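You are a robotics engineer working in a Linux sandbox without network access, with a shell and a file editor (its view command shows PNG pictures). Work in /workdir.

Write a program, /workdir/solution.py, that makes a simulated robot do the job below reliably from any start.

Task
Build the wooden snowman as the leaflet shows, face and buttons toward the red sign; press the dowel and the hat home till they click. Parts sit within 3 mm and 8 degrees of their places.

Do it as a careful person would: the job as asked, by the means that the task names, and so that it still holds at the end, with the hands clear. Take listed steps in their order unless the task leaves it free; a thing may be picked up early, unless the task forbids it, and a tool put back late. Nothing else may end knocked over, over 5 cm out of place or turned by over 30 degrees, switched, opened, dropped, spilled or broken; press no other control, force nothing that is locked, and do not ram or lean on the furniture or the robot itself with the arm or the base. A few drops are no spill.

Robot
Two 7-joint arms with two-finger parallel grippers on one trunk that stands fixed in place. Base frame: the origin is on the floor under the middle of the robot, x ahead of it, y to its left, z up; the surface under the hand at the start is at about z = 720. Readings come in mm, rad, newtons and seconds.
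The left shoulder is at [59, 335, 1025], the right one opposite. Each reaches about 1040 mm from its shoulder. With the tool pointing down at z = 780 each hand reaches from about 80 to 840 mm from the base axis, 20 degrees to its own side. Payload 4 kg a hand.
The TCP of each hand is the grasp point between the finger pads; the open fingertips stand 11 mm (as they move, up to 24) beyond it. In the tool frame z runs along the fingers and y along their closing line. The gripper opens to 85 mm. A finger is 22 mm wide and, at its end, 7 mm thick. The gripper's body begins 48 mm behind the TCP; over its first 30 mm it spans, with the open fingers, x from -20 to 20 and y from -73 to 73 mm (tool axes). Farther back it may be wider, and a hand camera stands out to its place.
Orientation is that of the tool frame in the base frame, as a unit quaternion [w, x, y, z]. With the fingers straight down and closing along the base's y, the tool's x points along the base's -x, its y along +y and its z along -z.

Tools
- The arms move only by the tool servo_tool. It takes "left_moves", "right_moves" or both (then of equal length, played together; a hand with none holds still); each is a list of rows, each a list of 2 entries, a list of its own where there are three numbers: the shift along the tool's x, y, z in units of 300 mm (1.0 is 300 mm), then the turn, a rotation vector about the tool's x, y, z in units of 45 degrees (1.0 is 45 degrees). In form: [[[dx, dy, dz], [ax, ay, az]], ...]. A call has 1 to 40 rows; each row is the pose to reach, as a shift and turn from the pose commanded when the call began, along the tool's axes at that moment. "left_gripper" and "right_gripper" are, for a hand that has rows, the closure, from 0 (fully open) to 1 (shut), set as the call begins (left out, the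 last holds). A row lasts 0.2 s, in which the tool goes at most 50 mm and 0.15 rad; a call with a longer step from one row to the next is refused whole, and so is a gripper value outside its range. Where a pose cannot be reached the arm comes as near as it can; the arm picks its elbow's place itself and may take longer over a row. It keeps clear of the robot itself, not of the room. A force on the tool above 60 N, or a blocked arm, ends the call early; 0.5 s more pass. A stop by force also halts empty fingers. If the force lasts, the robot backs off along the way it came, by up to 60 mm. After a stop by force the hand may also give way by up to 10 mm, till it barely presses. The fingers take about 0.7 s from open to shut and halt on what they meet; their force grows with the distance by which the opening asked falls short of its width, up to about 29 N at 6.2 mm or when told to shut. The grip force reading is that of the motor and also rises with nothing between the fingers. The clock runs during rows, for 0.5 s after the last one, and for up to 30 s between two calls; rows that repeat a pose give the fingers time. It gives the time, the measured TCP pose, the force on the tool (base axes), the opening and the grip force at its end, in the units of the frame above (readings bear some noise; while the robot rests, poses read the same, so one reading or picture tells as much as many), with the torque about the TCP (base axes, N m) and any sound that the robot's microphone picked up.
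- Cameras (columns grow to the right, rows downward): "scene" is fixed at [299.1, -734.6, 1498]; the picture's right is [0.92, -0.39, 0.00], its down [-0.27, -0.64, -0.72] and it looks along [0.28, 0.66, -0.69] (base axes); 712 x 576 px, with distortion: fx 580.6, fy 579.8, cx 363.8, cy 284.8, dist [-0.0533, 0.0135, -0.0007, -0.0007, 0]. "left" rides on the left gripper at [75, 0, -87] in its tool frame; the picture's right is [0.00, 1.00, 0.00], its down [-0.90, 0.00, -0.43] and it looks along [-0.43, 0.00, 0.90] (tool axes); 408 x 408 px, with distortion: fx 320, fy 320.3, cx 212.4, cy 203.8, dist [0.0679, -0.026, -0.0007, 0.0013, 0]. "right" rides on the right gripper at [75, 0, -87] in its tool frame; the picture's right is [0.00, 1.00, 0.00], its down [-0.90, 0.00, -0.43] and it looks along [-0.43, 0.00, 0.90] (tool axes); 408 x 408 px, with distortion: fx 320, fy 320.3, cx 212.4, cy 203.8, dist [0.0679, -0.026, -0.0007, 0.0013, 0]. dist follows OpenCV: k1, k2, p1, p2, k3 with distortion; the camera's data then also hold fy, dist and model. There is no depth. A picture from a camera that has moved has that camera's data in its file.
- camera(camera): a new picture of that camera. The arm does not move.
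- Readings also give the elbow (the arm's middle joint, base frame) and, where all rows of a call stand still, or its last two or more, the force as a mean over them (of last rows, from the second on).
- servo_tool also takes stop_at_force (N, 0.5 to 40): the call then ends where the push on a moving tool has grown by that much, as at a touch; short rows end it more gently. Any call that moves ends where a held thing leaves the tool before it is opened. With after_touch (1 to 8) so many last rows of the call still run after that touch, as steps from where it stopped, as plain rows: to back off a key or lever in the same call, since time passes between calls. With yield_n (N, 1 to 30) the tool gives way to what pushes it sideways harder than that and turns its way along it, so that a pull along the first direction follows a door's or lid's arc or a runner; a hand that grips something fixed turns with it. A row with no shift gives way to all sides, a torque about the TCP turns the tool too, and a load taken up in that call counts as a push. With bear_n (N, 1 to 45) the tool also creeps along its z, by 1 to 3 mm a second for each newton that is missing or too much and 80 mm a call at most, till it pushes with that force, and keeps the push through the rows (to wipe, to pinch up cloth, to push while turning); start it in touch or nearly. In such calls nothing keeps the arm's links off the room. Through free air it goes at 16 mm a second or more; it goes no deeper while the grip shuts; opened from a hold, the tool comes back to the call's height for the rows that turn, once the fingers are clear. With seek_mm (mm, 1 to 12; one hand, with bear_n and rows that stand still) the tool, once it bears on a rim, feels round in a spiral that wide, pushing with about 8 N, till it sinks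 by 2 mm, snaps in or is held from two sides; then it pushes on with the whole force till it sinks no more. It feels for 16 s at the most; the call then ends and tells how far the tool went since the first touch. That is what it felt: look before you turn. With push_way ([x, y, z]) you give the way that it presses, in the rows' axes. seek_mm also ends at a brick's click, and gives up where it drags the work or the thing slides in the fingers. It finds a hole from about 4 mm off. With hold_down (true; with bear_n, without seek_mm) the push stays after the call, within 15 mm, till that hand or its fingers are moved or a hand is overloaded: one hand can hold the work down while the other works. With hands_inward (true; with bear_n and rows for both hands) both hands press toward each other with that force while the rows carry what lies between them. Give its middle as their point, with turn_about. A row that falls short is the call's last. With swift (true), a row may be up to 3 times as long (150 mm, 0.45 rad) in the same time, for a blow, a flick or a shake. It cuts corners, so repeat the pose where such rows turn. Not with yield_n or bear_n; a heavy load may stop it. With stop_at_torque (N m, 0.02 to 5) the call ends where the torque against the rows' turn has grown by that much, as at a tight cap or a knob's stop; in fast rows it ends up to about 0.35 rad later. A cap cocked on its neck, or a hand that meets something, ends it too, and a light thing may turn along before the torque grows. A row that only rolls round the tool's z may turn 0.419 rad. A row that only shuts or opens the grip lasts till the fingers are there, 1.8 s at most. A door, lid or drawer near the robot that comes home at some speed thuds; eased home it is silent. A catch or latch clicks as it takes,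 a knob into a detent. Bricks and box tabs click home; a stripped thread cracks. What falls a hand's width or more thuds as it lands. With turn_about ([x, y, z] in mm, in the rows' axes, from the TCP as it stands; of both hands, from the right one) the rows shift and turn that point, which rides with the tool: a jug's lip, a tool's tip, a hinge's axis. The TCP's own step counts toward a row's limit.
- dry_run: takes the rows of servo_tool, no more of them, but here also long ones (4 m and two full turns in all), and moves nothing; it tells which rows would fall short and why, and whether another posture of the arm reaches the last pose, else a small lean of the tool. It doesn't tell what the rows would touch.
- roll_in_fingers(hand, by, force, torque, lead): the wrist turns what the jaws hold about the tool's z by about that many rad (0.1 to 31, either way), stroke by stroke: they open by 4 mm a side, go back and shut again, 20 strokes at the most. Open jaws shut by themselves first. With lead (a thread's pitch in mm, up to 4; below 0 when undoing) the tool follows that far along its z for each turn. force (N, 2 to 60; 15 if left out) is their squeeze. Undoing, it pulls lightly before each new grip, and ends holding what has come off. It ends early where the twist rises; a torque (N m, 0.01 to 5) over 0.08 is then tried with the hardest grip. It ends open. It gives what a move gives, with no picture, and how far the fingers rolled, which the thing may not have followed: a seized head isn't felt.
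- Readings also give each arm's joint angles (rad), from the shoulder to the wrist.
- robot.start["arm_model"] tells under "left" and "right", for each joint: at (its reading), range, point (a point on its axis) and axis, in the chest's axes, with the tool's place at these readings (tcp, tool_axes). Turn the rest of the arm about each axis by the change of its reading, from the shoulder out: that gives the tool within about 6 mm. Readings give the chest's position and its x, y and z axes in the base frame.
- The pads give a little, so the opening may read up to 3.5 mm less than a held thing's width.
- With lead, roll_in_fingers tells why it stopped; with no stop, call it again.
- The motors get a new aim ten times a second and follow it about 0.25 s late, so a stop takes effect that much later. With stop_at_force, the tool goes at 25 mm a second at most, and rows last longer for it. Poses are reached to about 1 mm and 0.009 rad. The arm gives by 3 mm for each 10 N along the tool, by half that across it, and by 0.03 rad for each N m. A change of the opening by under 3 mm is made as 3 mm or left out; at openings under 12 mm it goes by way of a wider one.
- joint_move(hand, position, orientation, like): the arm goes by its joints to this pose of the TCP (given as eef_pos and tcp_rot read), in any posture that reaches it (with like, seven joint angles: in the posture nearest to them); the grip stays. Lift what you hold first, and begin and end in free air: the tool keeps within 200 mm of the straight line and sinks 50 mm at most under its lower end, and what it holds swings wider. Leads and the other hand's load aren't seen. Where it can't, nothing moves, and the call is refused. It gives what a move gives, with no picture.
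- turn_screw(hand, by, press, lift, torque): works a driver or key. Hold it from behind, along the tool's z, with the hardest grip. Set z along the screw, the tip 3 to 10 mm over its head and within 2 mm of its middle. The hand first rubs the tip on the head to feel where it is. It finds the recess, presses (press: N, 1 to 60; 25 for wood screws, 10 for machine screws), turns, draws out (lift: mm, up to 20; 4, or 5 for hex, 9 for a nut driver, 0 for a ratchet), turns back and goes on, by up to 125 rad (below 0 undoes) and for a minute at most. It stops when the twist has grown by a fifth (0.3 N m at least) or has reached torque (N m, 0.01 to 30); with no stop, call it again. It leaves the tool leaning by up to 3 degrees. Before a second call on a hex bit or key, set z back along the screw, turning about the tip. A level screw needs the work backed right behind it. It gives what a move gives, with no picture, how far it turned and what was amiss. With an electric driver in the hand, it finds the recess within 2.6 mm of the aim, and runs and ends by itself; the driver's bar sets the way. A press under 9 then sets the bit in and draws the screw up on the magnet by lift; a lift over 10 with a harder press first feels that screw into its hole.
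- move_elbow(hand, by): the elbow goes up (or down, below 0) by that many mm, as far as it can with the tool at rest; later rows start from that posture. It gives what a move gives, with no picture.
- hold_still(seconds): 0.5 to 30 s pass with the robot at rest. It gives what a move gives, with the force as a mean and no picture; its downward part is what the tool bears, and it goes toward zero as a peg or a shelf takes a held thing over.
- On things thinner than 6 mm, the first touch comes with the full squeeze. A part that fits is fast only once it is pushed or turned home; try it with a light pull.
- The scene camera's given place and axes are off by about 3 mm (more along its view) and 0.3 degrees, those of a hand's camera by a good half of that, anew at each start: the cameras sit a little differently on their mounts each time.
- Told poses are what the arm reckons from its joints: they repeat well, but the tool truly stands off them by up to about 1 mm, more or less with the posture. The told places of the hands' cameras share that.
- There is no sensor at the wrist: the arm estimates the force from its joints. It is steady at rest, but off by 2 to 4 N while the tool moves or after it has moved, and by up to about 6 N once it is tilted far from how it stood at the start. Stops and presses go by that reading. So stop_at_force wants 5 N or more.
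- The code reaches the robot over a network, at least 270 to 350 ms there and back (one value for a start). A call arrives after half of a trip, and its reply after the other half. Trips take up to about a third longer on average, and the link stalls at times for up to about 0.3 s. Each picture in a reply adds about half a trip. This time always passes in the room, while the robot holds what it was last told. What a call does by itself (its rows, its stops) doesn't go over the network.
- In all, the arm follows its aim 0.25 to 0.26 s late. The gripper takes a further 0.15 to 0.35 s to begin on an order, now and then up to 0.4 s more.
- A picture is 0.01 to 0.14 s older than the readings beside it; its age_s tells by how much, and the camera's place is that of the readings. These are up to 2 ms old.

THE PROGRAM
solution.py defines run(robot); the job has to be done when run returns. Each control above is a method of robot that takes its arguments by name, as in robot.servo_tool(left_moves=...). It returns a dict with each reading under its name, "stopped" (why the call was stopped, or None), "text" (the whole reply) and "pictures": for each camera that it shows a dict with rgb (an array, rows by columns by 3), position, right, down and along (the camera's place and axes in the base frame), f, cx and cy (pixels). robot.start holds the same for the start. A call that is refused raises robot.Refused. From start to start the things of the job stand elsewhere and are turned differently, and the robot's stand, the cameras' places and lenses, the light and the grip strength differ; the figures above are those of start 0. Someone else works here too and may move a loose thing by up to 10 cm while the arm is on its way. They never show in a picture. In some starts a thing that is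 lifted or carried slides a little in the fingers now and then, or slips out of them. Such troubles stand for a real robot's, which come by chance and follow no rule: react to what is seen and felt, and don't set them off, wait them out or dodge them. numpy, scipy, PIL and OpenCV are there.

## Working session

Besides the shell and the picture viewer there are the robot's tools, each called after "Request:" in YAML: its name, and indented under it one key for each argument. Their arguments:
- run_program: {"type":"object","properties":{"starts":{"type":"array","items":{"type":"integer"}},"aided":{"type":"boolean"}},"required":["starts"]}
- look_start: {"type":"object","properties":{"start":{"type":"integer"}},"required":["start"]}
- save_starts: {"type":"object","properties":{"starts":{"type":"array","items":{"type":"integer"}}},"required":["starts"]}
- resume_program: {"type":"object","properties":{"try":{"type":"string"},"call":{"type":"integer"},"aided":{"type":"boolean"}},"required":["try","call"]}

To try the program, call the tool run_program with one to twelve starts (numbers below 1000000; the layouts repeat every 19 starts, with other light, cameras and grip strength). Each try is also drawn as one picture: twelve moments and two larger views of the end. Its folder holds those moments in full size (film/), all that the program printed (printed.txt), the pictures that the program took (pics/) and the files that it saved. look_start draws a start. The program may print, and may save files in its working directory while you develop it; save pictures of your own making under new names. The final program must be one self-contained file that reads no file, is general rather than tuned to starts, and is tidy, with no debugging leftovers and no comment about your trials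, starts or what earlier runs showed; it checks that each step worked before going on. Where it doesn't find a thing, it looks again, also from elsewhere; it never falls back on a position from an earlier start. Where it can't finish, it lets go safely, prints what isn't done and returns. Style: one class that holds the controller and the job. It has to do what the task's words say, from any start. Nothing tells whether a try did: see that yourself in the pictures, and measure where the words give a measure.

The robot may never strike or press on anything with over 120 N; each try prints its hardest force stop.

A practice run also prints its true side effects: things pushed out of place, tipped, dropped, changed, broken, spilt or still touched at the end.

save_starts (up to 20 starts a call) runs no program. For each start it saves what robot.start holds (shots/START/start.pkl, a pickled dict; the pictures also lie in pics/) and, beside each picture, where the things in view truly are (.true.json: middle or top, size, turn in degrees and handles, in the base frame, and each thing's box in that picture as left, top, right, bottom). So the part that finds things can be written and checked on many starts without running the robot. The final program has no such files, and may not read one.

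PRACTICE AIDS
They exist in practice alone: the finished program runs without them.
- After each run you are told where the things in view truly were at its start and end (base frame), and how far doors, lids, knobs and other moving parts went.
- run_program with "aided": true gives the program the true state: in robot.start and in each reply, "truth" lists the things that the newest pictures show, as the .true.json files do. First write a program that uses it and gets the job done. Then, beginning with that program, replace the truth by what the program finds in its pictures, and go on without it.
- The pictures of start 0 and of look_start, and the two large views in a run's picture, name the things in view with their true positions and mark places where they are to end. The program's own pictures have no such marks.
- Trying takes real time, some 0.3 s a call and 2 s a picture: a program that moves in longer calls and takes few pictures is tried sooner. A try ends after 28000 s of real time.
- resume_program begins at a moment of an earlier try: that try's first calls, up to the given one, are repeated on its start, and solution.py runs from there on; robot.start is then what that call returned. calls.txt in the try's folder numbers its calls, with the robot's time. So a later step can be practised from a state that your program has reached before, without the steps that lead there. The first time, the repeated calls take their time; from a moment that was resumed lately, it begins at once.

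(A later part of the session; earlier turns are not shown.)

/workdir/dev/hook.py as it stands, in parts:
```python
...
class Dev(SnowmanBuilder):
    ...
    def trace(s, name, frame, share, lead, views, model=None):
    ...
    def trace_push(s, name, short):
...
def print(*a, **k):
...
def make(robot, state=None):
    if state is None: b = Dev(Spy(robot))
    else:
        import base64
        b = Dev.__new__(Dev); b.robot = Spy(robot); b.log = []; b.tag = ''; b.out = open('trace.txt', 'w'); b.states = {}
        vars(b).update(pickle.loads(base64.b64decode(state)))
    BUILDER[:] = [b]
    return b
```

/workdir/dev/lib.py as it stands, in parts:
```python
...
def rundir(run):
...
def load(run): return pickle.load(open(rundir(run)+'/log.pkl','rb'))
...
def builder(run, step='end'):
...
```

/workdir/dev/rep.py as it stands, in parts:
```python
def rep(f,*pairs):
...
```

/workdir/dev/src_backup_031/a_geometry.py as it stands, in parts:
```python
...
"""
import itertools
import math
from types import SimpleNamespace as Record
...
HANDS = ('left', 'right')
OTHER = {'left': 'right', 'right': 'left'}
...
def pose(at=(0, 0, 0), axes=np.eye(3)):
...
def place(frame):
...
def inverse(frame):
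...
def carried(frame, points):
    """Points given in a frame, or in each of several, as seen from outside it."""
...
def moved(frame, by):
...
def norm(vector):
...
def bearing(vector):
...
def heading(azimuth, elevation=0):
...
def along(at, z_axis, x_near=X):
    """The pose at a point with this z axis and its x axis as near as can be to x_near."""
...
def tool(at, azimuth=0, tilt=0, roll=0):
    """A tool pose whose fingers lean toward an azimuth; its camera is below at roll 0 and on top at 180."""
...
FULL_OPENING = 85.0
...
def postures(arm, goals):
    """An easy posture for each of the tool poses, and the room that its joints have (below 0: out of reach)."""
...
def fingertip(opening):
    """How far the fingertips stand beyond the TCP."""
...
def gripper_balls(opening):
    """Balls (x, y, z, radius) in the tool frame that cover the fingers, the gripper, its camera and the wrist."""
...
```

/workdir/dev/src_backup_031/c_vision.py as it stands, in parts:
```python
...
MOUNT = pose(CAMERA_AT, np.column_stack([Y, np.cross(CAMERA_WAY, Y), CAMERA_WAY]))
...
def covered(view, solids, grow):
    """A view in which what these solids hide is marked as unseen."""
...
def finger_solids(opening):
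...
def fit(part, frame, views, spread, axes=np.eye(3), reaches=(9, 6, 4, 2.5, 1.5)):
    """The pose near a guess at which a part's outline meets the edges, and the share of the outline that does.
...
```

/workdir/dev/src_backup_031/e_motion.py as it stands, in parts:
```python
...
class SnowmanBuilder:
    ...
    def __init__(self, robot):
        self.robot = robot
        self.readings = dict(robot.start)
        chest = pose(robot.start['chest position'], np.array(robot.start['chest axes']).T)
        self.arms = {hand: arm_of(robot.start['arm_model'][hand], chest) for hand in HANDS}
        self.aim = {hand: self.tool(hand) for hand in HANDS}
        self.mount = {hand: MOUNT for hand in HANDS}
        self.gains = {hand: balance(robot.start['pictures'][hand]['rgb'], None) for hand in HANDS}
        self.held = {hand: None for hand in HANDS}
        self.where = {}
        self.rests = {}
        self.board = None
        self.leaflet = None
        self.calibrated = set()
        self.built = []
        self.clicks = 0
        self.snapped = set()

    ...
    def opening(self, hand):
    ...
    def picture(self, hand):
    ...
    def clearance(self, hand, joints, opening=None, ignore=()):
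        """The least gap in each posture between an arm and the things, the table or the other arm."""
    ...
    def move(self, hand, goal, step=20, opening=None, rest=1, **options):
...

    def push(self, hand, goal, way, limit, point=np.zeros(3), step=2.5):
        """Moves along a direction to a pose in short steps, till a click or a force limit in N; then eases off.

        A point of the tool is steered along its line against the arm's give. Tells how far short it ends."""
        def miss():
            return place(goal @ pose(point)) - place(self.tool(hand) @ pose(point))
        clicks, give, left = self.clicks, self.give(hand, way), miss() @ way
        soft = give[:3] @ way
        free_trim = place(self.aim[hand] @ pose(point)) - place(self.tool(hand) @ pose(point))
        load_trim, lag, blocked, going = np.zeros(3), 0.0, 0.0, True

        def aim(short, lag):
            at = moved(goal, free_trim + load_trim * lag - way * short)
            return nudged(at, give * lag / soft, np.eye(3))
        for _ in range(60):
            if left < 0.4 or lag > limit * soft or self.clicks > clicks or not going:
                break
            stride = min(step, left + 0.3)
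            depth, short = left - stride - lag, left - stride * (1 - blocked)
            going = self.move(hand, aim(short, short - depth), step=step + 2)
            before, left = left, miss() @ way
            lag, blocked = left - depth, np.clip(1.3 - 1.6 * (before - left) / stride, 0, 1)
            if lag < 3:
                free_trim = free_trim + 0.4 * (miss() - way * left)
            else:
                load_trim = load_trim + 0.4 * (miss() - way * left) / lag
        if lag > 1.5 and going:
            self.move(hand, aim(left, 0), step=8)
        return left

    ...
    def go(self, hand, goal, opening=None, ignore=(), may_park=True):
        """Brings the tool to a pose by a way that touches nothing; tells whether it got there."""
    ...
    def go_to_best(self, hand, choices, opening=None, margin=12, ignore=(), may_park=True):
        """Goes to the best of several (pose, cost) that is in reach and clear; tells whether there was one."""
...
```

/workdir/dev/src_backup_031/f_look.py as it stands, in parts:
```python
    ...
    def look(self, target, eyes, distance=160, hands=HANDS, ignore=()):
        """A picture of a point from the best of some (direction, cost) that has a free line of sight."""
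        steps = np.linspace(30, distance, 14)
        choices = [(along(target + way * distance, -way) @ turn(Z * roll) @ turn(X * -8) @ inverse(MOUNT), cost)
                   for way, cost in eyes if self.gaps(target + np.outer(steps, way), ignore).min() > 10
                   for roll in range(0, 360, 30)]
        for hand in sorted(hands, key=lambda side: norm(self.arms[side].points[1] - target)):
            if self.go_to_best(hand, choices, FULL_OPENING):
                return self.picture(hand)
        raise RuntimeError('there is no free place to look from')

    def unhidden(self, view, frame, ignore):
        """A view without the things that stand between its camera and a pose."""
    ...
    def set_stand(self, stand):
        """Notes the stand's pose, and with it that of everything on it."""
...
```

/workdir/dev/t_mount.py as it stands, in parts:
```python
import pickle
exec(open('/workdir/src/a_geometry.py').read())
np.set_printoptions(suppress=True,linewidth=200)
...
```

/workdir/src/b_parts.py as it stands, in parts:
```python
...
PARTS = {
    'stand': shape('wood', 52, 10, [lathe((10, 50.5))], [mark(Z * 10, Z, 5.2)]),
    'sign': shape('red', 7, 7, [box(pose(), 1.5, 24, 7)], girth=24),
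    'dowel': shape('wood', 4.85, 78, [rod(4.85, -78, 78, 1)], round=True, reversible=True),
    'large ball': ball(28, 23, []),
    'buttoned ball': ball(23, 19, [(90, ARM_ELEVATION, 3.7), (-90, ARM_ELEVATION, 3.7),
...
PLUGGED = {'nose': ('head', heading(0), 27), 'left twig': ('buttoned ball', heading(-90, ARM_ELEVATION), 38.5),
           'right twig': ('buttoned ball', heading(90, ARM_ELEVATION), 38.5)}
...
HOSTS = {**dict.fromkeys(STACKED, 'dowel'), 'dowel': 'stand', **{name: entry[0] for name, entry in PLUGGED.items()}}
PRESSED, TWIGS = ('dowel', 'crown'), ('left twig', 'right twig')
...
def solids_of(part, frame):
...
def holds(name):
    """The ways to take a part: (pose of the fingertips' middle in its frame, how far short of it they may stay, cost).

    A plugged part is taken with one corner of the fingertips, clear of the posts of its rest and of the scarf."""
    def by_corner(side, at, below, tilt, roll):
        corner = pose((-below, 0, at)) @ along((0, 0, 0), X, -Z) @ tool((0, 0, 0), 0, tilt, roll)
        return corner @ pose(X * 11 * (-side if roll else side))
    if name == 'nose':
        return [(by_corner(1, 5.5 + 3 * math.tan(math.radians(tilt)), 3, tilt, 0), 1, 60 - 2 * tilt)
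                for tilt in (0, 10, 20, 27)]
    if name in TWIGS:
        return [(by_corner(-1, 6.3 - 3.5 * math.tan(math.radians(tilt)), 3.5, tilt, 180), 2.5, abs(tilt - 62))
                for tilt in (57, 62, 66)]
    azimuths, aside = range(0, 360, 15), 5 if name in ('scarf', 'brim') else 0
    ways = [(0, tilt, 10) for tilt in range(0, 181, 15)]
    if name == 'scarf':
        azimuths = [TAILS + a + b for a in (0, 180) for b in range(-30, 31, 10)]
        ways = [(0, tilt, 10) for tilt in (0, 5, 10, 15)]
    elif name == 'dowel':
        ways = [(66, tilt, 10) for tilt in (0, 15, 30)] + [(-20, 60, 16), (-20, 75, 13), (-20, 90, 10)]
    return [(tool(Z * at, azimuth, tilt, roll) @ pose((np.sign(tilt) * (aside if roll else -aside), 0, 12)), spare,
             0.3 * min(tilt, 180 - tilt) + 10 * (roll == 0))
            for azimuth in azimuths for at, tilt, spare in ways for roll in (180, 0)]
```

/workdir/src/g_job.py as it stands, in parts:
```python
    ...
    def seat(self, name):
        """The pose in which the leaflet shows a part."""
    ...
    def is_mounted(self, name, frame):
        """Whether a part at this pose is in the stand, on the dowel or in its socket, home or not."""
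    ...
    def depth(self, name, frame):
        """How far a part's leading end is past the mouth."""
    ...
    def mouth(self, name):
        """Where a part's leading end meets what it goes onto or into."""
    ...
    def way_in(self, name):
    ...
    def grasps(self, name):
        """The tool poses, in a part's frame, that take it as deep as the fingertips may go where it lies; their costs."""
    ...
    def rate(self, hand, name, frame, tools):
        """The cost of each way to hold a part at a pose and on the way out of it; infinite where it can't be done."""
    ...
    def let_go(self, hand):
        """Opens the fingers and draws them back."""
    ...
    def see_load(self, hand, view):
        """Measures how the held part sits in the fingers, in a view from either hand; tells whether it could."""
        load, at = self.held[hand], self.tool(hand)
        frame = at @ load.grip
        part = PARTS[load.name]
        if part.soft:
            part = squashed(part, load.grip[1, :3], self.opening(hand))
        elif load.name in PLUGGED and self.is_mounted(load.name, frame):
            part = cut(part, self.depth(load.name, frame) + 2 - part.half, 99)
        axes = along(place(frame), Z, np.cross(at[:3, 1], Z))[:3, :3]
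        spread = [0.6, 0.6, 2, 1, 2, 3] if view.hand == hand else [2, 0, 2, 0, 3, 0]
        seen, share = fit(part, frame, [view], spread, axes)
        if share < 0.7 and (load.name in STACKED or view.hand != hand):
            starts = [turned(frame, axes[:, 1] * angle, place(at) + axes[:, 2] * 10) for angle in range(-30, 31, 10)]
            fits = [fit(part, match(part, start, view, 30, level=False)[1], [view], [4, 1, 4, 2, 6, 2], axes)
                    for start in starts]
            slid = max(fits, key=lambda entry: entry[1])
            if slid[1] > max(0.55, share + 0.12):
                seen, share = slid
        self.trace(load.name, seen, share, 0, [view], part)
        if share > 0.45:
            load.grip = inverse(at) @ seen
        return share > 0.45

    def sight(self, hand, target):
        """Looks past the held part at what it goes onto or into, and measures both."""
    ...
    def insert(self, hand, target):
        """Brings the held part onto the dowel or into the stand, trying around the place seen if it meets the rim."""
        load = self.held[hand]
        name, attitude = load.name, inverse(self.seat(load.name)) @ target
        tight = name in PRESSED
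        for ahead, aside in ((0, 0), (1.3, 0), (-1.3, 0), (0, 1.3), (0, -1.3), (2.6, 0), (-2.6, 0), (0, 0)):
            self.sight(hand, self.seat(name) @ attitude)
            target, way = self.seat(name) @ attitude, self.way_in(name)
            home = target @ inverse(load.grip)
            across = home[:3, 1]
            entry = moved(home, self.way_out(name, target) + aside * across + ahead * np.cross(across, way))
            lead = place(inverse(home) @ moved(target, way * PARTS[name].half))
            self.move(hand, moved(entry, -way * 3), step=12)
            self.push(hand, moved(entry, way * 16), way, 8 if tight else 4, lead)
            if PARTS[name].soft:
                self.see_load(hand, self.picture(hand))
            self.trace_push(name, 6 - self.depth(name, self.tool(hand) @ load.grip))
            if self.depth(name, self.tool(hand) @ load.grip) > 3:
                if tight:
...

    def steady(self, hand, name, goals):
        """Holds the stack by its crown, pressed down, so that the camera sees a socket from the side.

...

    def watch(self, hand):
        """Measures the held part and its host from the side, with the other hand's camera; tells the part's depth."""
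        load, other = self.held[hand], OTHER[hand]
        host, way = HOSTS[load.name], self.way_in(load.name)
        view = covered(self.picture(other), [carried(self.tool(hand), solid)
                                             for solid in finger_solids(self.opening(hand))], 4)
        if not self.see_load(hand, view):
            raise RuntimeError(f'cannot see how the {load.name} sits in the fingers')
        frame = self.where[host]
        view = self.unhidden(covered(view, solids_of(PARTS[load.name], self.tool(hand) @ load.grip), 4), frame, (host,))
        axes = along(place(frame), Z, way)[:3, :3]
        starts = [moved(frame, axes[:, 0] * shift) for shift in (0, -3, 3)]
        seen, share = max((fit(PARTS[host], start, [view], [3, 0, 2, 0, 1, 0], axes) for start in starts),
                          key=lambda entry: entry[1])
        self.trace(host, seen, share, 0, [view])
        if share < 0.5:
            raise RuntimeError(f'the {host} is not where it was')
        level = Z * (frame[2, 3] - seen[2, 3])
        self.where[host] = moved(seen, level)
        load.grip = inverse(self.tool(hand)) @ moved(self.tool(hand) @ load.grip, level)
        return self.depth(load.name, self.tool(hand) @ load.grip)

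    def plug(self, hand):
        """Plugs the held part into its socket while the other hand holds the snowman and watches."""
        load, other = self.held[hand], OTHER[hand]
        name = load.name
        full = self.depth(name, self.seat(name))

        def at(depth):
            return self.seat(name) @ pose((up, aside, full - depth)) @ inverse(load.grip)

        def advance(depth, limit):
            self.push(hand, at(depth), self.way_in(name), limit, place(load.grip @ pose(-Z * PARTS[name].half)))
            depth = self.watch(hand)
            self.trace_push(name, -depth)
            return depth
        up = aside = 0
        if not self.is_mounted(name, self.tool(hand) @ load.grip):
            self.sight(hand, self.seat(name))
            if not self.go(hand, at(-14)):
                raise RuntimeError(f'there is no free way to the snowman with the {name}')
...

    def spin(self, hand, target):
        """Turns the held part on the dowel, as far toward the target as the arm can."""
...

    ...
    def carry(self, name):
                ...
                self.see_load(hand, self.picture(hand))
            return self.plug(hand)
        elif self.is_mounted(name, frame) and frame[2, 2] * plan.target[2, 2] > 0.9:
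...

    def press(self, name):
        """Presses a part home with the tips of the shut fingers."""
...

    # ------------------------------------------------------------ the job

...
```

View /workdir/runs/032_start2/film.png

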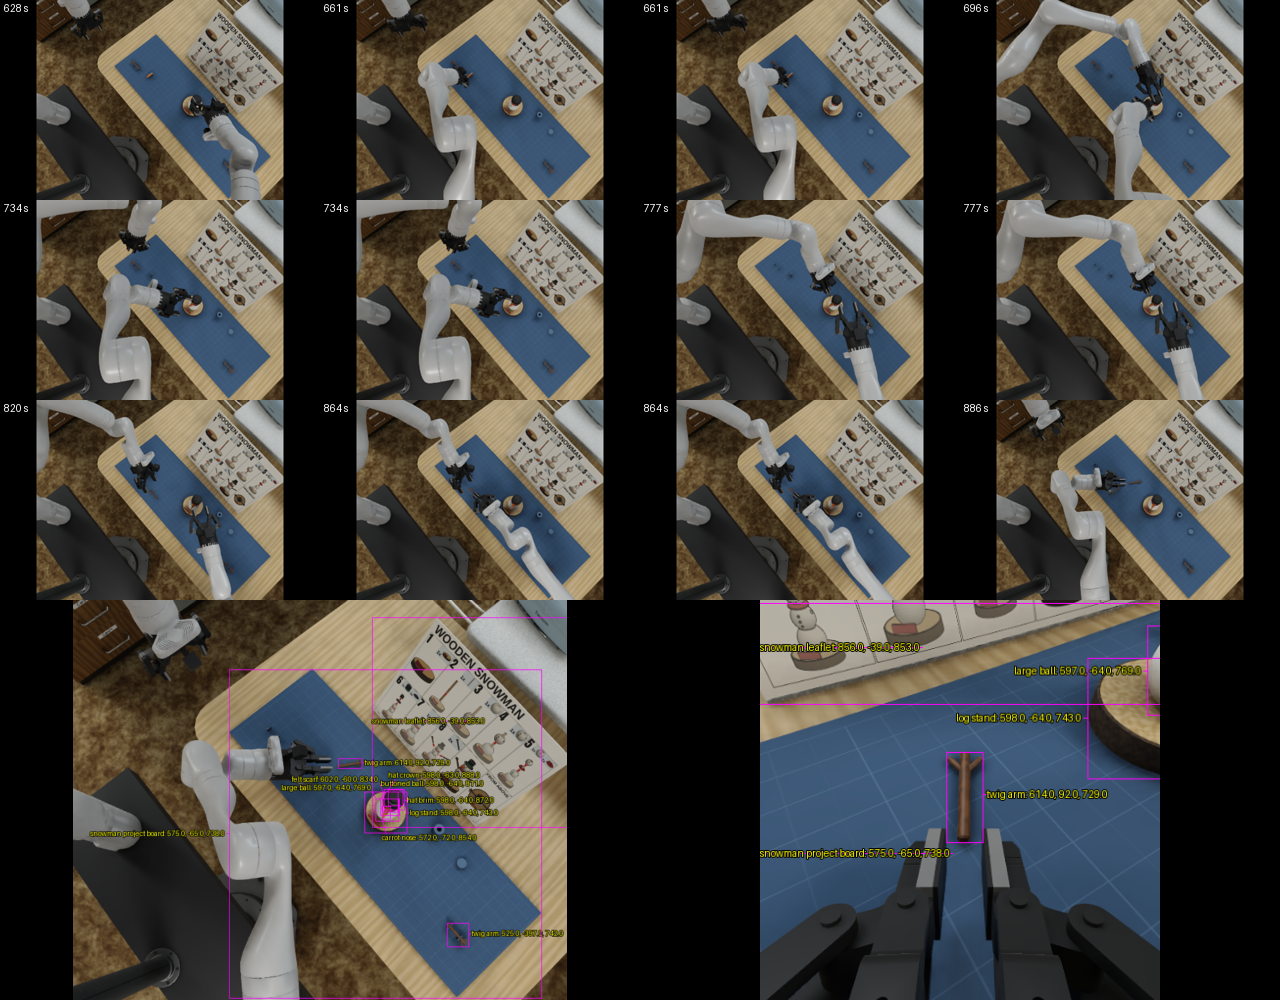

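View /workdir/v/a.png

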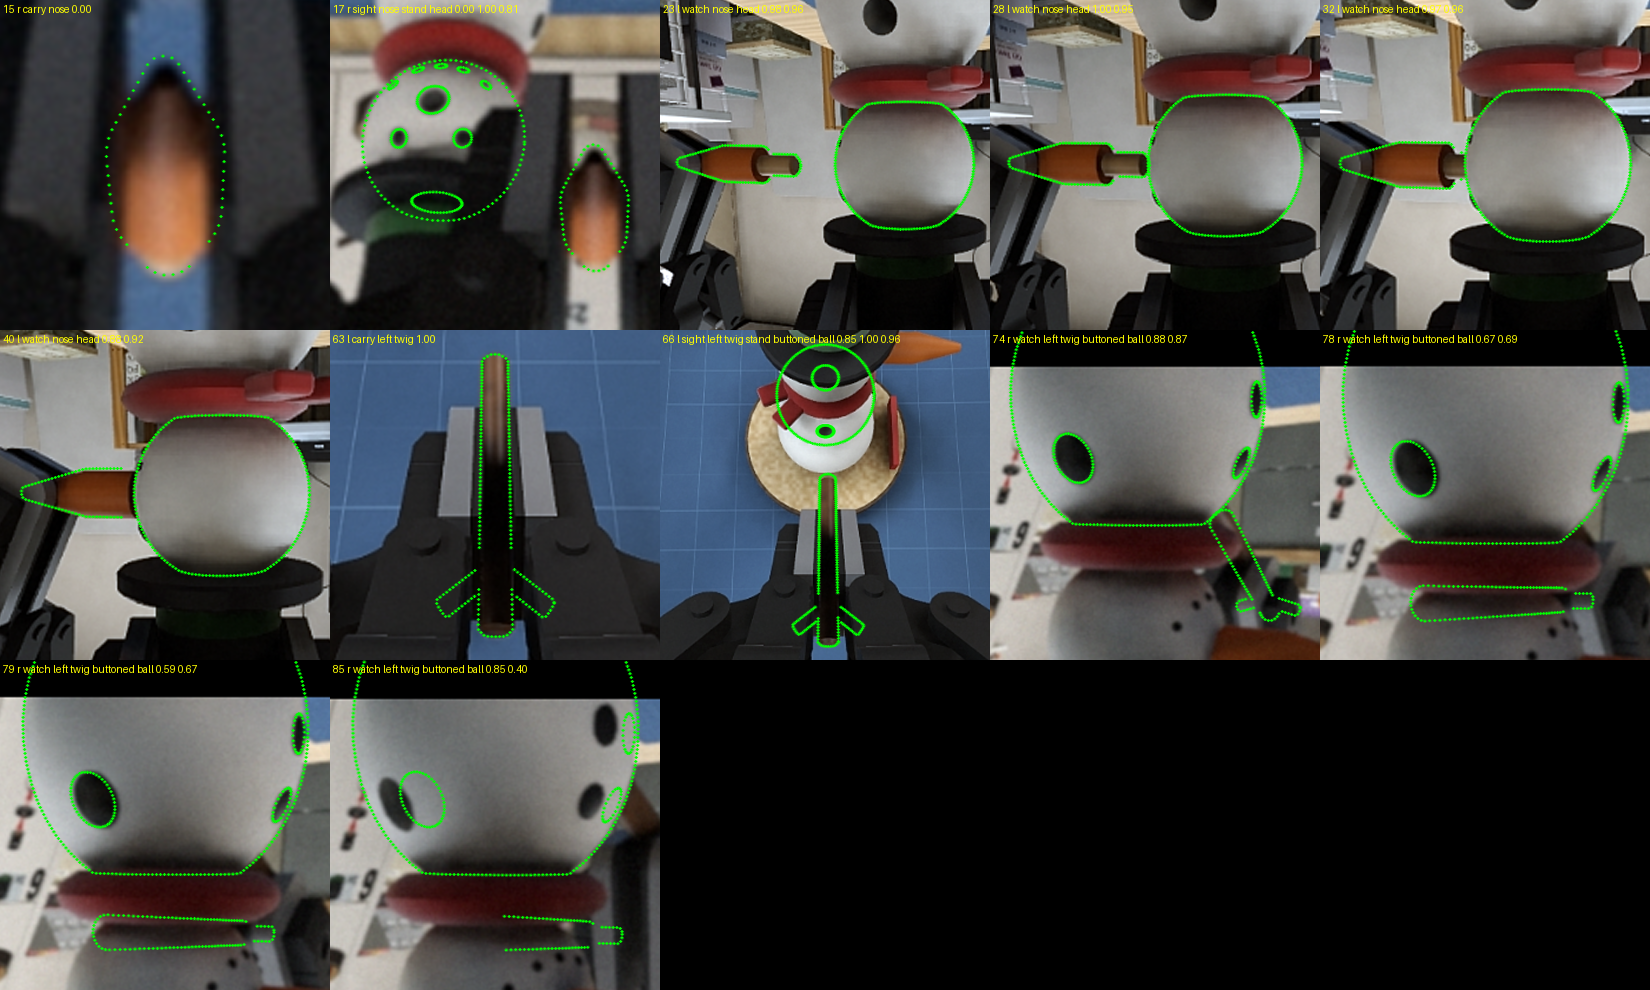

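```bash
cd /workdir && python dev/calls.py 32 18 45; python dev/calls.py 32 67 86; python - <<'EOF'
exec(open('/workdir/dev/lib.py').read())
C=pickle.load(open(rundir(32)+'/calls.pkl','rb'))
for n,name,k,aim,fn,r in C:
    if 20<=n<=44 and name!='camera': print(n, np.array(r['left_eef_pos']), np.array(r['left_ft_force']))
for e in load(32):
    if e['n'] in (17,23,28,32,40,46,49): print(e['n'],[(t['name'][:9],t['centre'],t['yaw'],t['tilt']) for t in e['truth'] if t['name'] in ('carrot nose','snowman head','hat crown','log stand')])
EOF
```

```text
18 plug r 14 672 at [515.1 -60.7 868.2] rot [ 0.1 -0.1 -0.5] prevaim-at [ 4.1 35.5 40. ] F [-1.   1.3  1.8] w 8.4 68.0
19 <genexpr l 14 676 at [616.    8.  912.8] rot [-69.3  29.6  11.5] prevaim-at [-186.   422.    87.2] F [-0.2 -1.9 -2.9] w 45.3 0.0
20 steady l 6 678 at [599.6 -48.1 897.5] rot [-0.1 -0.2  0.1] prevaim-at [16.8 55.7 15.4] F [-0.8 -1.8 -3.7] w 45.3 0.1
21 grip l 2 680 at [599.8 -47.9 897.2] rot [-0.1 -0.2  0.1] prevaim-at [ 0.1 -0.1  0.2] F [-1.1 -2.  -3.4] w 29.1 67.8
22 steady l 2 681 at [599.9 -47.9 897.1] rot [-0.2 -0.1  0.1] prevaim-at [-0.  -0.1  0.3] F [-1.4 -1.4  0.8] w 29.1 68.0
24 plug r 2 683 at [520.5 -60.9 868.8] rot [ 0.1 -0.1 -0.1] prevaim-at [-5.3 -0.2 -0.5] F [-2.   1.5  1.6] w 8.4 67.7
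25 push r 2 684 at [523.2 -61.2 868.1] rot [ 0.1 -0.2 -0.1] prevaim-at [-2.1 -0.1  0.3] F [-2.5  1.   1.5] w 8.4 67.9
26 push r 2 686 at [525.3 -61.9 868.2] rot [ 0.1 -0.2 -0.1] prevaim-at [-1.7  0.2 -0.3] F [-1.7  0.7  1.2] w 8.4 68.0
27 push r 2 687 at [526.7 -61.7 868.1] rot [ 0.1 -0.2 -0.1] prevaim-at [-0.6 -0.  -0.2] F [-1.8  0.7  1.9] w 8.4 68.1
29 push r 2 689 at [529.3 -61.7 867.5] rot [ 0.1 -0.2 -0.1] prevaim-at [-2.3  0.   0.5] F [-2.3  1.1  1.3] w 8.4 67.7
30 push r 2 690 at [531.2 -61.4 868.4] rot [ 0.1  0.  -0.1] prevaim-at [-1.7 -0.  -0.7] F [-1.9  1.4  1. ] w 8.4 68.3
31 push r 2 692 at [534.3 -61.4 868.3] rot [ 0.1  0.  -0.1] prevaim-at [-2.3  0.  -0.4] F [-2.6  1.3  0.7] w 8.4 68.1
33 push r 2 694 at [536.4 -62.1 868.5] rot [ 0.1  0.1 -0.1] prevaim-at [-1.9  0.4 -0.5] F [-3.1  1.3  0.2] w 8.4 68.1
34 push r 2 695 at [538.9 -61.8 867.5] rot [ 0.1 -0.3 -0.1] prevaim-at [-1.8 -0.2  0.3] F [-3.4  1.1  0.7] w 8.4 67.8
35 push r 2 696 at [540.2 -61.4 868.1] rot [-0.   0.   0.1] prevaim-at [-0.6 -0.6 -0.4] F [-7.1  0.9  1.8] w 8.4 68.0
36 push r 2 698 at [541.  -61.7 868.5] rot [0.  0.4 0.2] prevaim-at [ 1.1 -0.3 -0.7] F [-9.7  1.1  1.3] w 8.4 67.9
37 push r 2 699 at [542.1 -61.7 868.4] rot [-0.   0.2  0.1] prevaim-at [ 2.4 -1.2  0.1] F [-10.7   1.8   1.2] w 8.1 67.4
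38 push r 2 700 at [542.6 -61.7 868.3] rot [-0.1  0.3  0.2] prevaim-at [ 4.  -2.1  0.7] F [-11.8   1.6   2.3] w 8.1 67.8
39 push r 2 701 at [541.9 -61.7 868.2] rot [-0.1  0.3  0.2] prevaim-at [ 5.5 -2.   0.5] F [-5.4  0.4  1.5] w 8.1 67.4
41 draw_bac r 2 704 at [542.6 -62.2 867.5] rot [-0. -0. -0.] prevaim-at [0.2 0.1 0.2] F [-2.6  0.5  1.3] w 25.2 0.0
42 draw_bac r 5 706 at [521.7 -61.6 908.1] rot [-0. -0. -0.] prevaim-at [ 21.1  -0.5 -40.4] F [-2.8  1.1  0.5] w 25.2 0.1
43 draw_bac l 2 708 at [600.6 -47.6 897.1] rot [-0.3 -0.4  0.2] prevaim-at [-0.7 -0.4 -2.7] F [-1.2 -2.2 -2.8] w 45.9 0.1
44 draw_bac l 5 710 at [612.1  -6.2 905.8] rot [-0.  -0.   0.2] prevaim-at [-12.2 -41.8 -11.4] F [-1.1 -4.  -4.2] w 45.9 0.0
45 <genexpr r 10 713 at [536.3 -39.3 912.1] rot [-24.7 -20.   18.9] prevaim-at [-13.7 -22.1  -4.2] F [-2.2  2.7  1.9] w 85.2 0.0
67 plug l 4 768 at [597.7   4.2 862. ] rot [ 2.3 -0.  -0. ] prevaim-at [-0.8 11.2 -0.9] F [ 0.4 -1.6 -2.2] w 6.9 66.9
68 <genexpr r 2 770 at [ 429.3 -429.7 1040.6] rot [-0.  -0.3 -0.2] prevaim-at [  0.7  -0.3 -40.6] F [-1.1  1.2  1.5] w 45.3 0.0
69 <genexpr r None 777 at [ 558.2 -129.6 1040.4] rot [ 83.5  47.8 -95.9] prevaim-at [-128.2 -300.4   -0.4] F [-2.1  0.1  0.9] w 45.3 0.1
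70 <genexpr r 5 779 at [ 558.2 -130.1  903.3] rot [ 0.1 -0.3 -0. ] prevaim-at [  0.2  -0.2 136.7] F [-2.5 -1.9  1.2] w 45.3 0.1
71 steady r 6 781 at [588.2 -78.9 895.4] rot [ 0.  -0.1 -0. ] prevaim-at [-29.8 -51.4   8.3] F [-2.5 -0.6  3.4] w 45.3 0.0
72 grip r 2 784 at [588.3 -78.9 895.5] rot [ 0.  -0.1 -0. ] prevaim-at [ 0.  -0.1 -0.1] F [-2.5 -0.7  3.5] w 29.1 67.7
73 steady r 2 785 at [588.1 -79.  895.4] rot [ 0.1 -0.3  0.2] prevaim-at [ 0.2 -0.  -0. ] F [-2.8 -1.   8.9] w 29.1 67.6
75 plug l 4 787 at [596.9  -7.6 856. ] rot [-4.  -1.   1.3] prevaim-at [ 0.7 12.   5.9] F [-0.8 -0.8 -2.8] w 6.9 67.2
76 push l 2 789 at [596.   -9.9 853.9] rot [-0.1 -0.2 -0.2] prevaim-at [0.7 2.2 1.7] F [-0.9 -1.1 -3. ] w 6.9 66.5
77 push l 2 790 at [597.  -11.9 853. ] rot [-0.1 -0.2 -0.2] prevaim-at [-0.6  2.   1.2] F [-1.7 -1.  -3.4] w 6.9 66.9
80 push l 10 794 at [585.1 -11.1 846.7] rot [21.4  0.6 -0.7] prevaim-at [11.8 -1.1  6.7] F [ 1.3  0.3 -2.2] w 6.9 66.8
81 push l 2 796 at [585.4 -12.8 845.5] rot [ 0.1  0.  -0.2] prevaim-at [-0.5  1.8  0.8] F [ 0.4  1.3 -1.6] w 6.9 67.2
82 push l 2 797 at [584.6 -14.  844.8] rot [ 0.2 -0.1 -0.1] prevaim-at [0.3 0.9 0.2] F [ 0.4  3.1 -0.5] w 6.9 66.5
83 push l 2 798 at [584.7 -14.2 844.7] rot [ 0.2  0.  -0.1] prevaim-at [-0.1 -0.9 -0.6] F [ 0.   3.8 -0.2] w 6.9 67.6
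84 push l 2 800 at [584.3 -14.3 844.6] rot [ 0.2 -0.  -0.1] prevaim-at [-0.1 -1.5 -0.8] F [ 0.7  0.9 -2.2] w 6.9 67.4
86 set_down l 10 804 at [482.9 110.9 759.2] rot [-0.   0.  -0.2] prevaim-at [ 102.1 -125.1   85.2] F [ 0.4 -0.9 -0.2] w 6.9 67.0
20 [599.6 -48.1 897.5] [-0.8 -1.8 -3.7]
21 [599.8 -47.9 897.2] [-1.1 -2.  -3.4]
22 [599.9 -47.9 897.1] [-1.4 -1.4  0.8]
24 [600.  -47.9 897.1] [-1.3 -1.5  0.9]
25 [600.  -47.9 897.1] [-1.4 -1.7  0.8]
26 [600.  -47.9 897.1] [-1.3 -1.6  1. ]
27 [600.  -47.9 897.1] [-1.3 -1.7  0.8]
29 [600.  -48.  897.1] [-1.2 -1.8  0.8]
30 [600.1 -48.  897.1] [-1.4 -1.6  1.1]
31 [600.  -48.  897.1] [-1.1 -1.6  0.8]
33 [600.  -48.  897.1] [-1.3 -1.6  0.8]
34 [600. -48. 897.] [-1.2 -1.7  0.8]
35 [600.8 -47.9 897.2] [ 0.3 -2.2  0.5]
36 [601.5 -47.9 897.2] [ 1.5 -2.4  0.5]
37 [602.4 -47.7 897.2] [ 2.7 -3.1  0.4]
38 [602.7 -47.6 897.2] [ 3.2 -2.9  0.3]
39 [601.3 -47.5 897.2] [ 1.2 -2.2  0.9]
41 [600.7 -47.6 897.1] [-0.5 -1.9  1.2]
42 [600.6 -47.7 897.1] [-0.6 -1.8  1.3]
43 [600.6 -47.6 897.1] [-1.2 -2.2 -2.8]
44 [612.1  -6.2 905.8] [-1.1 -4.  -4.2]
17 [('snowman h', [596.0, -63.0, 854.0], -91.0, 0), ('carrot no', [547.0, -26.0, 894.0], 179.0, 0), ('hat crown', [596.0, -63.0, 889.0], -44.0, 0), ('log stand', [596.0, -64.0, 743.0], -90.0, 0)]
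23 [('snowman h', [596.0, -63.0, 854.0], -91.0, 0), ('carrot no', [543.0, -62.0, 854.0], 178.0, 0), ('hat crown', [596.0, -63.0, 889.0], -44.0, 0), ('log stand', [596.0, -64.0, 743.0], -90.0, 0)]
28 [('snowman h', [596.0, -63.0, 854.0], -91.0, 0), ('carrot no', [555.0, -63.0, 854.0], 178.0, 0), ('hat crown', [596.0, -63.0, 888.0], -44.0, 0), ('log stand', [596.0, -64.0, 743.0], -90.0, 0)]
32 [('snowman h', [596.0, -63.0, 854.0], -91.0, 0), ('carrot no', [562.0, -62.0, 854.0], 178.0, 1), ('hat crown', [596.0, -63.0, 888.0], -44.0, 0), ('log stand', [596.0, -64.0, 743.0], -90.0, 0)]
40 [('snowman h', [599.0, -63.0, 854.0], -91.0, 1), ('carrot no', [570.0, -62.0, 854.0], 179.0, 0), ('hat crown', [598.0, -63.0, 888.0], -43.0, 0), ('log stand', [598.0, -64.0, 743.0], -90.0, 0)]
46 [('snowman h', [598.0, -63.0, 854.0], -90.0, 1), ('carrot no', [570.0, -63.0, 854.0], 179.0, 1), ('hat crown', [597.0, -63.0, 888.0], -44.0, 1), ('log stand', [598.0, -64.0, 743.0], -90.0, 0)]
49 [('snowman h', [598.0, -63.0, 854.0], -90.0, 1), ('carrot no', [570.0, -63.0, 854.0], 179.0, 1), ('hat crown', [597.0, -63.0, 888.0], -44.0, 1), ('log stand', [598.0, -64.0, 743.0], -90.0, 0)]
```

```bash
cd /workdir && cat > dev/t_steady.py <<'EOF'
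exec(open('/workdir/dev/lib.py').read())
b=builder('19:2','nose')
def hb(T,op):
    B=gripper_balls(op); return carried(T,B[:,:3]),B[:,3]
for dx,dy in ((595,-115),(645,-115),(595,35)):
  b.set_stand(pose((dx,dy,0),b.where['stand'][:3,:3]))
  for name,hand,k in (('nose','left',3),('nose','right',3),('nose','left',0),('nose','right',0),('left twig','left',1),('right twig','right',1)):
    other=OTHER[hand]; seat=b.seat(name); way=b.way_in(name)
    hold=holds(name)[k][0]
    home=seat@hold@pose(-Z*fingertip(PARTS[name].width))
    P,R=hb(home,PARTS[name].width+14); P2,R2=hb(moved(home,-way*22),PARTS[name].width); P=np.vstack([P,P2]); R=np.r_[R,R2]
    end=place(b.seat('crown'))+Z*13
    rows=[]
    for az,tilt,roll in itertools.product(range(0,360,15),(30,45,60),(0,180)):
        T=tool(end,az,tilt,roll)@pose((11 if roll else -11,0,-fingertip(0)))
        Q,S=hb(T,0); g=(norm(Q[:,None]-P)-R-S[:,None]).min()
        if g>3: rows.append((az,tilt,roll,g,T))
    if rows:
        J,room=postures(b.arms[other],[r[4] for r in rows]); c=b.clearance(other,J,0,('crown','other arm','dowel'))
        rows=[f"{r[0]}/{r[1]}/{r[2]}:g{r[3]:.0f}c{cc:.0f}r{ro:.1f}" for r,cc,ro in sorted(zip(rows,c,room),key=lambda e:-e[0][3]) if ro>0.2 and cc>3]
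    print(dx,dy,name,hand,k,' '.join(rows[:7]))
EOF
python dev/t_steady.py
```

```text
595 -115 nose left 3 120/60/180:g49c27r0.4 120/60/0:g49c27r0.4 120/45/0:g45c27r0.5 120/45/180:g45c27r0.5 135/30/0:g44c27r0.4 135/30/180:g36c27r0.4 120/30/0:g34c27r0.6
595 -115 nose right 3 240/60/0:g46c27r0.2 240/60/180:g46c27r0.2 240/45/0:g42c27r0.3 240/45/180:g42c27r0.3 240/30/0:g31c27r0.2 240/30/180:g31c27r0.2 255/45/0:g28c27r0.7
595 -115 nose left 0 120/60/180:g11c27r0.4 120/60/0:g11c27r0.4 120/45/0:g7c27r0.5
595 -115 nose right 0 240/60/0:g9c27r0.2 240/60/180:g9c27r0.2 240/45/0:g5c27r0.3
595 -115 left twig left 1 90/60/0:g30c27r1.0 90/60/180:g30c27r0.9 75/60/0:g29c27r0.8 75/60/180:g29c27r0.7 105/60/0:g29c27r0.7 105/60/180:g29c27r0.7 45/60/0:g29c27r0.3
595 -115 right twig right 1 270/60/0:g28c27r1.1 270/60/180:g28c27r1.1 285/60/0:g28c27r0.9 285/60/180:g28c27r0.9 255/60/0:g28c27r0.8 255/60/180:g28c27r0.8 240/60/0:g27c27r0.2
645 -115 nose left 3 120/45/0:g45c27r0.2 120/45/180:g45c27r0.2 120/30/0:g34c27r0.4 120/30/180:g34c27r0.4 105/45/0:g30c27r0.6 105/45/180:g30c27r0.6 105/60/0:g29c27r0.6
645 -115 nose right 3 255/45/0:g28c27r0.4 255/45/180:g28c27r0.4 255/60/0:g26c27r0.5 255/60/180:g26c27r0.5 270/45/0:g13c27r0.8 270/45/180:g13c27r0.8 270/60/0:g7c27r0.9
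645 -115 nose left 0 120/45/0:g7c27r0.2
645 -115 nose right 0 
645 -115 left twig left 1 90/60/0:g30c27r1.0 90/60/180:g30c27r1.0 75/60/0:g29c27r0.9 75/60/180:g29c27r0.9 105/60/0:g29c27r0.6 105/60/180:g29c27r0.6 45/60/0:g29c27r0.5
645 -115 right twig right 1 270/60/0:g28c27r0.9 270/60/180:g28c27r0.9 285/60/0:g28c27r1.0 285/60/180:g28c27r1.0 255/60/0:g28c27r0.5 255/60/180:g28c27r0.5 300/60/0:g27c27r0.5
595 35 nose left 3 120/60/0:g49c27r0.4 120/60/180:g49c27r0.4 120/45/0:g45c27r0.5 120/45/180:g45c27r0.5 120/30/0:g34c27r0.5 120/30/180:g34c27r0.5 105/45/0:g30c27r0.8
595 35 nose right 3 240/60/0:g46c27r0.5 240/60/180:g46c27r0.5 225/30/0:g44c27r0.4 240/45/0:g42c27r0.6 240/45/180:g42c27r0.6 225/30/180:g37c27r0.4 240/30/0:g31c27r0.6
595 35 nose left 0 120/60/0:g11c27r0.4 120/60/180:g11c27r0.4 120/45/0:g7c27r0.5
595 35 nose right 0 240/60/0:g9c27r0.5 240/60/180:g9c27r0.5 240/45/0:g5c27r0.6
595 35 left twig left 1 90/60/0:g30c27r1.1 90/60/180:g30c27r1.0 75/60/0:g29c27r0.8 75/60/180:g29c27r0.8 105/60/0:g29c27r0.8 105/60/180:g29c27r0.8 45/60/0:g29c27r0.4
595 35 right twig right 1 270/60/0:g28c27r1.0 270/60/180:g28c27r1.0 285/60/0:g28c27r0.7 285/60/180:g28c27r0.8 255/60/0:g28c27r0.8 255/60/180:g28c27r0.8 240/60/0:g27c27r0.5
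```

```bash
cd /workdir && python - <<'EOF'
exec(open('dev/rep.py').read())
s=open('src/b_parts.py').read()
a=s.index("    def by_corner("); z=s.index("    azimuths, aside = range(0, 360, 15)")
s=s[:a]+'''    def by_corner(at, tilt, roll):
        corner = along((-3.5, 0, at), X, -Z) @ tool((0, 0, 0), 0, tilt, roll)
        return corner @ pose(X * (11 if roll else -11))
    if name == 'nose':
        return [(by_corner(7 + 3.5 / math.tan(math.radians(tilt)), tilt, 0), 1.5, abs(tilt - 36)) for tilt in (30, 36, 42)]
    if name in TWIGS:
        return [(by_corner(6.3 - 3.5 * math.tan(math.radians(tilt)), tilt, 180), 2.5, abs(tilt - 62))
                for tilt in (57, 62, 66)]
'''+s[z:]
open('src/b_parts.py','w').write(s)

s=open('src/g_job.py').read()
a=s.index("    def steady(self"); z=s.index("    def spin(")
new='''    def watch(self, hand):
        """Measures the held part and its host with the other hand's camera, from the side."""
        load = self.held[hand]
        host, way = HOSTS[load.name], self.way_in(load.name)
        eyes = [(heading(bearing(way) + side * aside, rise), abs(aside - 95) + rise)
                for side in (1, -1) for aside in range(75, 116, 10) for rise in (5, 15, 25, 35)]
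        view = self.look(self.mouth(load.name), eyes, 140, [OTHER[hand]], (host,))
        view = covered(view, [carried(self.tool(hand), solid) for solid in finger_solids(self.opening(hand))], 4)
        if not self.see_load(hand, self.unhidden(view, self.tool(hand) @ load.grip, ())):
            raise RuntimeError(f'cannot see how the {load.name} sits in the fingers')
        frame = self.where[host]
        view = self.unhidden(covered(view, solids_of(PARTS[load.name], self.tool(hand) @ load.grip), 4), frame, (host,))
        axes = along(place(frame), Z, way)[:3, :3]
        seen, share = max((fit(PARTS[host], moved(frame, axes[:, 0] * shift), [view], [3, 0, 2, 0, 1, 0], axes)
                           for shift in (0, -4, 4)), key=lambda entry: entry[1])
        self.trace(host, seen, share, 0, [view])
        if share < 0.5:
            raise RuntimeError(f'the {host} is not where it was')
        level = Z * (frame[2, 3] - seen[2, 3])
        self.where[host] = moved(seen, level)
        load.grip = inverse(self.tool(hand)) @ moved(self.tool(hand) @ load.grip, level)

    def plug(self, hand):
        """Plugs the held part into its socket and lets it go, while the other hand holds the snowman down."""
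        load, other = self.held[hand], OTHER[hand]
        name = load.name
        full = self.depth(name, self.seat(name))

        def at(depth, up=0, aside=0):
            return self.seat(name) @ pose((up, aside, full - depth)) @ inverse(load.grip)

        def reached():
            return self.depth(name, self.tool(hand) @ load.grip)

        def advance(goal, limit):
            self.push(hand, goal, self.way_in(name), limit, place(load.grip @ pose(-Z * PARTS[name].half)))
            self.trace_push(name, -reached())
        for _ in range(3):
            if not self.is_mounted(name, self.tool(hand) @ load.grip):
                self.sight(hand, self.seat(name))
                if not self.go(hand, at(-12)):
                    raise RuntimeError(f'there is no free way to the snowman with the {name}')
            self.watch(hand)
            with self.pressing('crown', 10, [other], [at(reached()), at(full)]):
                for offset in ((0, 0), (0, 1.3), (0, -1.3), (1.1, 0), (-1.1, 0)):
                    if reached() < 5 or not self.is_mounted(name, self.tool(hand) @ load.grip):
                        self.move(hand, at(-6, *offset), step=6)
                        advance(at(6.5, *offset), 4)
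                    if reached() >= 5:
                        advance(at(full + 2, *offset), 5)
                        return self.let_go(hand)
                self.move(hand, at(-12), step=6)
        raise RuntimeError(f'the {name} does not go in')

'''
s=s[:a]+new+s[z:]
a=s.index("    def press(self"); z=s.index("    # ------------------------------------------------------------ the job")
new='''    @contextlib.contextmanager
    def pressing(self, name, limit, hands=HANDS, others=()):
        """Presses on top of a part with the tips of the shut fingers, clear of these poses of the other hand.

        A part that is pressed for its own sake is also brought onto the stand's axis."""
        top = pose(Z * PARTS[name].half)
        end, home = place(self.where[name] @ top), place(self.seat(name) @ top)
        own, wide = gripper_balls(0), gripper_balls(25)
        choices = []
        for azimuth, tilt in itertools.product(range(0, 360, 15), (0, 10, 20, 30, 45, 60)):
            at = tool(end, azimuth, tilt, 180) @ pose((11 if tilt else 0, 0, -fingertip(0)))
            gap = min([50] + [(norm(carried(at, own[:, :3])[:, None] - carried(other, wide[:, :3]))
                               - own[:, 3:] - wide[:, 3]).min() for other in others])
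            if gap > 12:
                choices.append((moved(at, Z * 12), tilt + 4 * max(0, 28 - gap)))
        hand = self.nearest_to(end, choices, 0, 3, hands)
        at, clicks = moved(self.aim[hand], -Z * 12), self.clicks
        tip = place(inverse(at) @ pose(end))
        self.push(hand, moved(at, -Z * 1.5), -Z, 1.5, tip, step=4)
        shift = np.zeros(3) if others else home - end
        short = self.push(hand, moved(at, shift - Z * 3), -Z, limit, tip, stay=True)
        self.trace_push(name, short)
        if self.clicks > clicks:
            self.snapped.add(name)
        self.where[name] = moved(self.where[name], shift)
        try:
            yield
        finally:
            self.move(hand, self.slack[hand], step=8)
            self.move(hand, moved(self.aim[hand], Z * 25), step=8)

    def press(self, name):
        """Presses a part home."""
        with self.pressing(name, 48 if name in PRESSED and name not in self.snapped else 10):
            pass

'''
s=s[:a]+new+s[z:]
open('src/g_job.py','w').write(s)
rep('g_job.py',
("""        spread = [0.6, 0.6, 2, 1, 2, 3] if view.hand == hand else [2, 0, 2, 0, 3, 0]
""","""        spread = [2, 0, 2, 0, 3, 0] if view.hand != hand else [0, 0.6, 0, 0, 0, 2] if load.name in PLUGGED \\
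            else [0.6, 0.6, 2, 1, 2, 3]
"""),
("""                self.see_load(hand, self.picture(hand))
            return self.plug(hand)""","""            return self.plug(hand)"""))
rep('e_motion.py',
("point=np.zeros(3), step=2.5):","point=np.zeros(3), step=2.5, stay=False):"),
("till a click or a force limit in N; then eases off.","till a click or a force limit in N, and stays or eases off."),
("""        if lag > 1.5 and going:
            self.move(hand, aim(left, 0), step=8)
""","""        self.slack[hand] = aim(left, 0) if lag > 1.5 and going else self.aim[hand]
        if lag > 1.5 and going and not stay:
            self.move(hand, self.slack[hand], step=8)
"""),
("""        self.mount = {hand: MOUNT for hand in HANDS}
""","""        self.slack = dict(self.aim)
        self.mount = {hand: MOUNT for hand in HANDS}
"""))
s=open('src/e_motion.py').read()
s+='''
    def nearest_to(self, point, choices, opening, margin=12, hands=HANDS):
        """Brings the nearest hand that can to the best of several (pose, cost), and tells which it is."""
        for hand in sorted(hands, key=lambda side: norm(self.arms[side].points[1] - point)):
            if self.go_to_best(hand, choices, opening, margin):
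                return hand
        raise RuntimeError('no hand can get there')
'''
open('src/e_motion.py','w').write(s)
rep('f_look.py',("""        for hand in sorted(hands, key=lambda side: norm(self.arms[side].points[1] - target)):
            if self.go_to_best(hand, choices, FULL_OPENING):
                return self.picture(hand)
        raise RuntimeError('there is no free place to look from')
""","""        return self.picture(self.nearest_to(target, choices, FULL_OPENING, hands=hands))
"""))
rep('a_geometry.py',("import itertools\n","import contextlib\nimport itertools\n"))
rep('/workdir/dev/hook.py',("        vars(b).update(pickle.loads(base64.b64decode(state)))\n","        vars(b).update(pickle.loads(base64.b64decode(state)))\n        vars(b).setdefault('slack', {})\n"))
EOF
cat > dev/t_steady.py <<'EOF'
exec(open('/workdir/dev/lib.py').read())
b=builder('19:2','nose')
def hb(T,op):
    B=gripper_balls(op); return carried(T,B[:,:3]),B[:,3]
for dx,dy in ((595,-115),(645,-115),(595,35),(595,-65)):
  b.set_stand(pose((dx,dy,0),b.where['stand'][:3,:3]))
  name='nose'
  for z in (742,731.5):
    b.where['nose']=along((dx-60,dy+270,z),-X,Z)
    tools,costs=b.grasps(name)
    print(z,costs, [ (h,b.rate(h,name,b.where[name],tools),b.rate(h,name,b.seat(name),tools)) for h in HANDS])
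  for name,hand,k in (('nose','left',1),('nose','right',1)):
    other=OTHER[hand]; seat=b.seat(name); way=b.way_in(name)
    hold=holds(name)[k][0]
    home=seat@hold@pose(-Z*fingertip(PARTS[name].width))
    P,R=hb(home,PARTS[name].width+14); P2,R2=hb(moved(home,-way*22),PARTS[name].width); P=np.vstack([P,P2]); R=np.r_[R,R2]
    end=place(b.seat('crown'))+Z*13
    rows=[]
    for az,tilt,roll in itertools.product(range(0,360,15),(30,45,60),(180,)):
        T=tool(end,az,tilt,roll)@pose((11 if roll else -11,0,-fingertip(0)))
        Q,S=hb(T,0); g=(norm(Q[:,None]-P)-R-S[:,None]).min()
        if g>3: rows.append((az,tilt,roll,g,T))
    if rows:
        J,room=postures(b.arms[other],[r[4] for r in rows]); c=b.clearance(other,J,0,('crown','other arm','dowel'))
        rows=[f"{r[0]}/{r[1]}/{r[2]}:g{r[3]:.0f}c{cc:.0f}r{ro:.1f}" for r,cc,ro in sorted(zip(rows,c,room),key=lambda e:-e[0][3]) if ro>0.2 and cc>3]
    print(dx,dy,name,hand,k,' '.join(rows[:7]))
EOF
python dev/t_steady.py;  dev/build.sh dev/_state.py dev/x6.py
```

```text
742 [23.14 17.14 23.14] [('left', array([inf, inf, inf]), array([ 9.67, 11.82, 12.84])), ('right', array([0., 0., 0.]), array([ 9.67, 11.82, 12.84]))]
731.5 [23.14 17.14 23.14] [('left', array([inf, inf, inf]), array([ 9.67, 11.82, 12.84])), ('right', array([0., 0., 0.]), array([ 9.67, 11.82, 12.84]))]
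595 -115 nose left 1 120/60/180:g38c27r0.4 120/45/180:g38c27r0.5 120/30/180:g35c27r0.6 135/30/180:g34c27r0.4 105/45/180:g26c27r0.8 105/60/180:g26c27r0.7 105/30/180:g24c27r0.9
595 -115 nose right 1 240/60/180:g39c27r0.2 240/45/180:g38c27r0.3 240/30/180:g35c27r0.2 255/45/180:g23c27r0.7 255/60/180:g22c27r0.8 255/30/180:g21c27r0.6 270/45/180:g12c27r1.0
742 [23.14 17.14 23.14] [('left', array([47.6 , 37.44,   inf]), array([ 9.67, 11.82, 12.84])), ('right', array([0., 0., 0.]), array([ 9.67, 11.82, 12.84]))]
731.5 [23.14 17.14 23.14] [('left', array([ inf, 41.6,  inf]), array([ 9.67, 11.82, 12.84])), ('right', array([0., 0., 0.]), array([ 9.67, 11.82, 12.84]))]
645 -115 nose left 1 120/45/180:g38c27r0.2 120/30/180:g35c27r0.4 105/45/180:g26c27r0.6 105/60/180:g26c27r0.6 105/30/180:g24c27r0.7 90/45/180:g14c27r0.9 90/30/180:g9c27r0.9
645 -115 nose right 1 255/45/180:g23c27r0.4 255/60/180:g22c27r0.5 270/45/180:g12c27r0.8 270/30/180:g7c27r0.5 270/60/180:g3c27r0.9
742 [23.14 17.14 23.14] [('left', array([inf, inf, inf]), array([ 9.67, 11.82, 12.84])), ('right', array([inf, inf, inf]), array([ 9.67, 11.82, 12.84]))]
731.5 [23.14 17.14 23.14] [('left', array([inf, inf, inf]), array([ 9.67, 11.82, 12.84])), ('right', array([inf, inf, inf]), array([ 9.67, 11.82, 12.84]))]
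595 35 nose left 1 120/60/180:g38c27r0.4 120/45/180:g38c27r0.5 120/30/180:g35c27r0.5 105/45/180:g26c27r0.8 105/60/180:g26c27r0.8 105/30/180:g24c27r0.7 90/45/180:g14c27r1.1
595 35 nose right 1 240/60/180:g39c27r0.5 240/45/180:g38c27r0.6 240/30/180:g35c27r0.6 225/30/180:g34c27r0.4 255/45/180:g23c27r0.9 255/60/180:g22c27r0.8 255/30/180:g21c27r0.8
742 [23.14 17.14 23.14] [('left', array([39.03,   inf,   inf]), array([ 9.67, 11.82, 12.84])), ('right', array([0., 0., 0.]), array([ 9.67, 11.82, 12.84]))]
731.5 [23.14 17.14 23.14] [('left', array([42.98,   inf,   inf]), array([ 9.67, 11.82, 12.84])), ('right', array([0., 0., 0.]), array([ 9.67, 11.82, 12.84]))]
595 -65 nose left 1 120/60/180:g38c27r0.4 120/45/180:g38c27r0.6 120/30/180:g35c27r0.7 135/30/180:g34c27r0.4 105/45/180:g26c27r0.9 105/60/180:g26c27r0.8 105/30/180:g24c27r0.9
595 -65 nose right 1 240/60/180:g39c27r0.4 240/45/180:g38c27r0.4 240/30/180:g35c27r0.4 255/45/180:g23c27r0.8 255/60/180:g22c27r0.8 255/30/180:g21c27r0.7 270/45/180:g12c27r1.1
1771 solution.py
```

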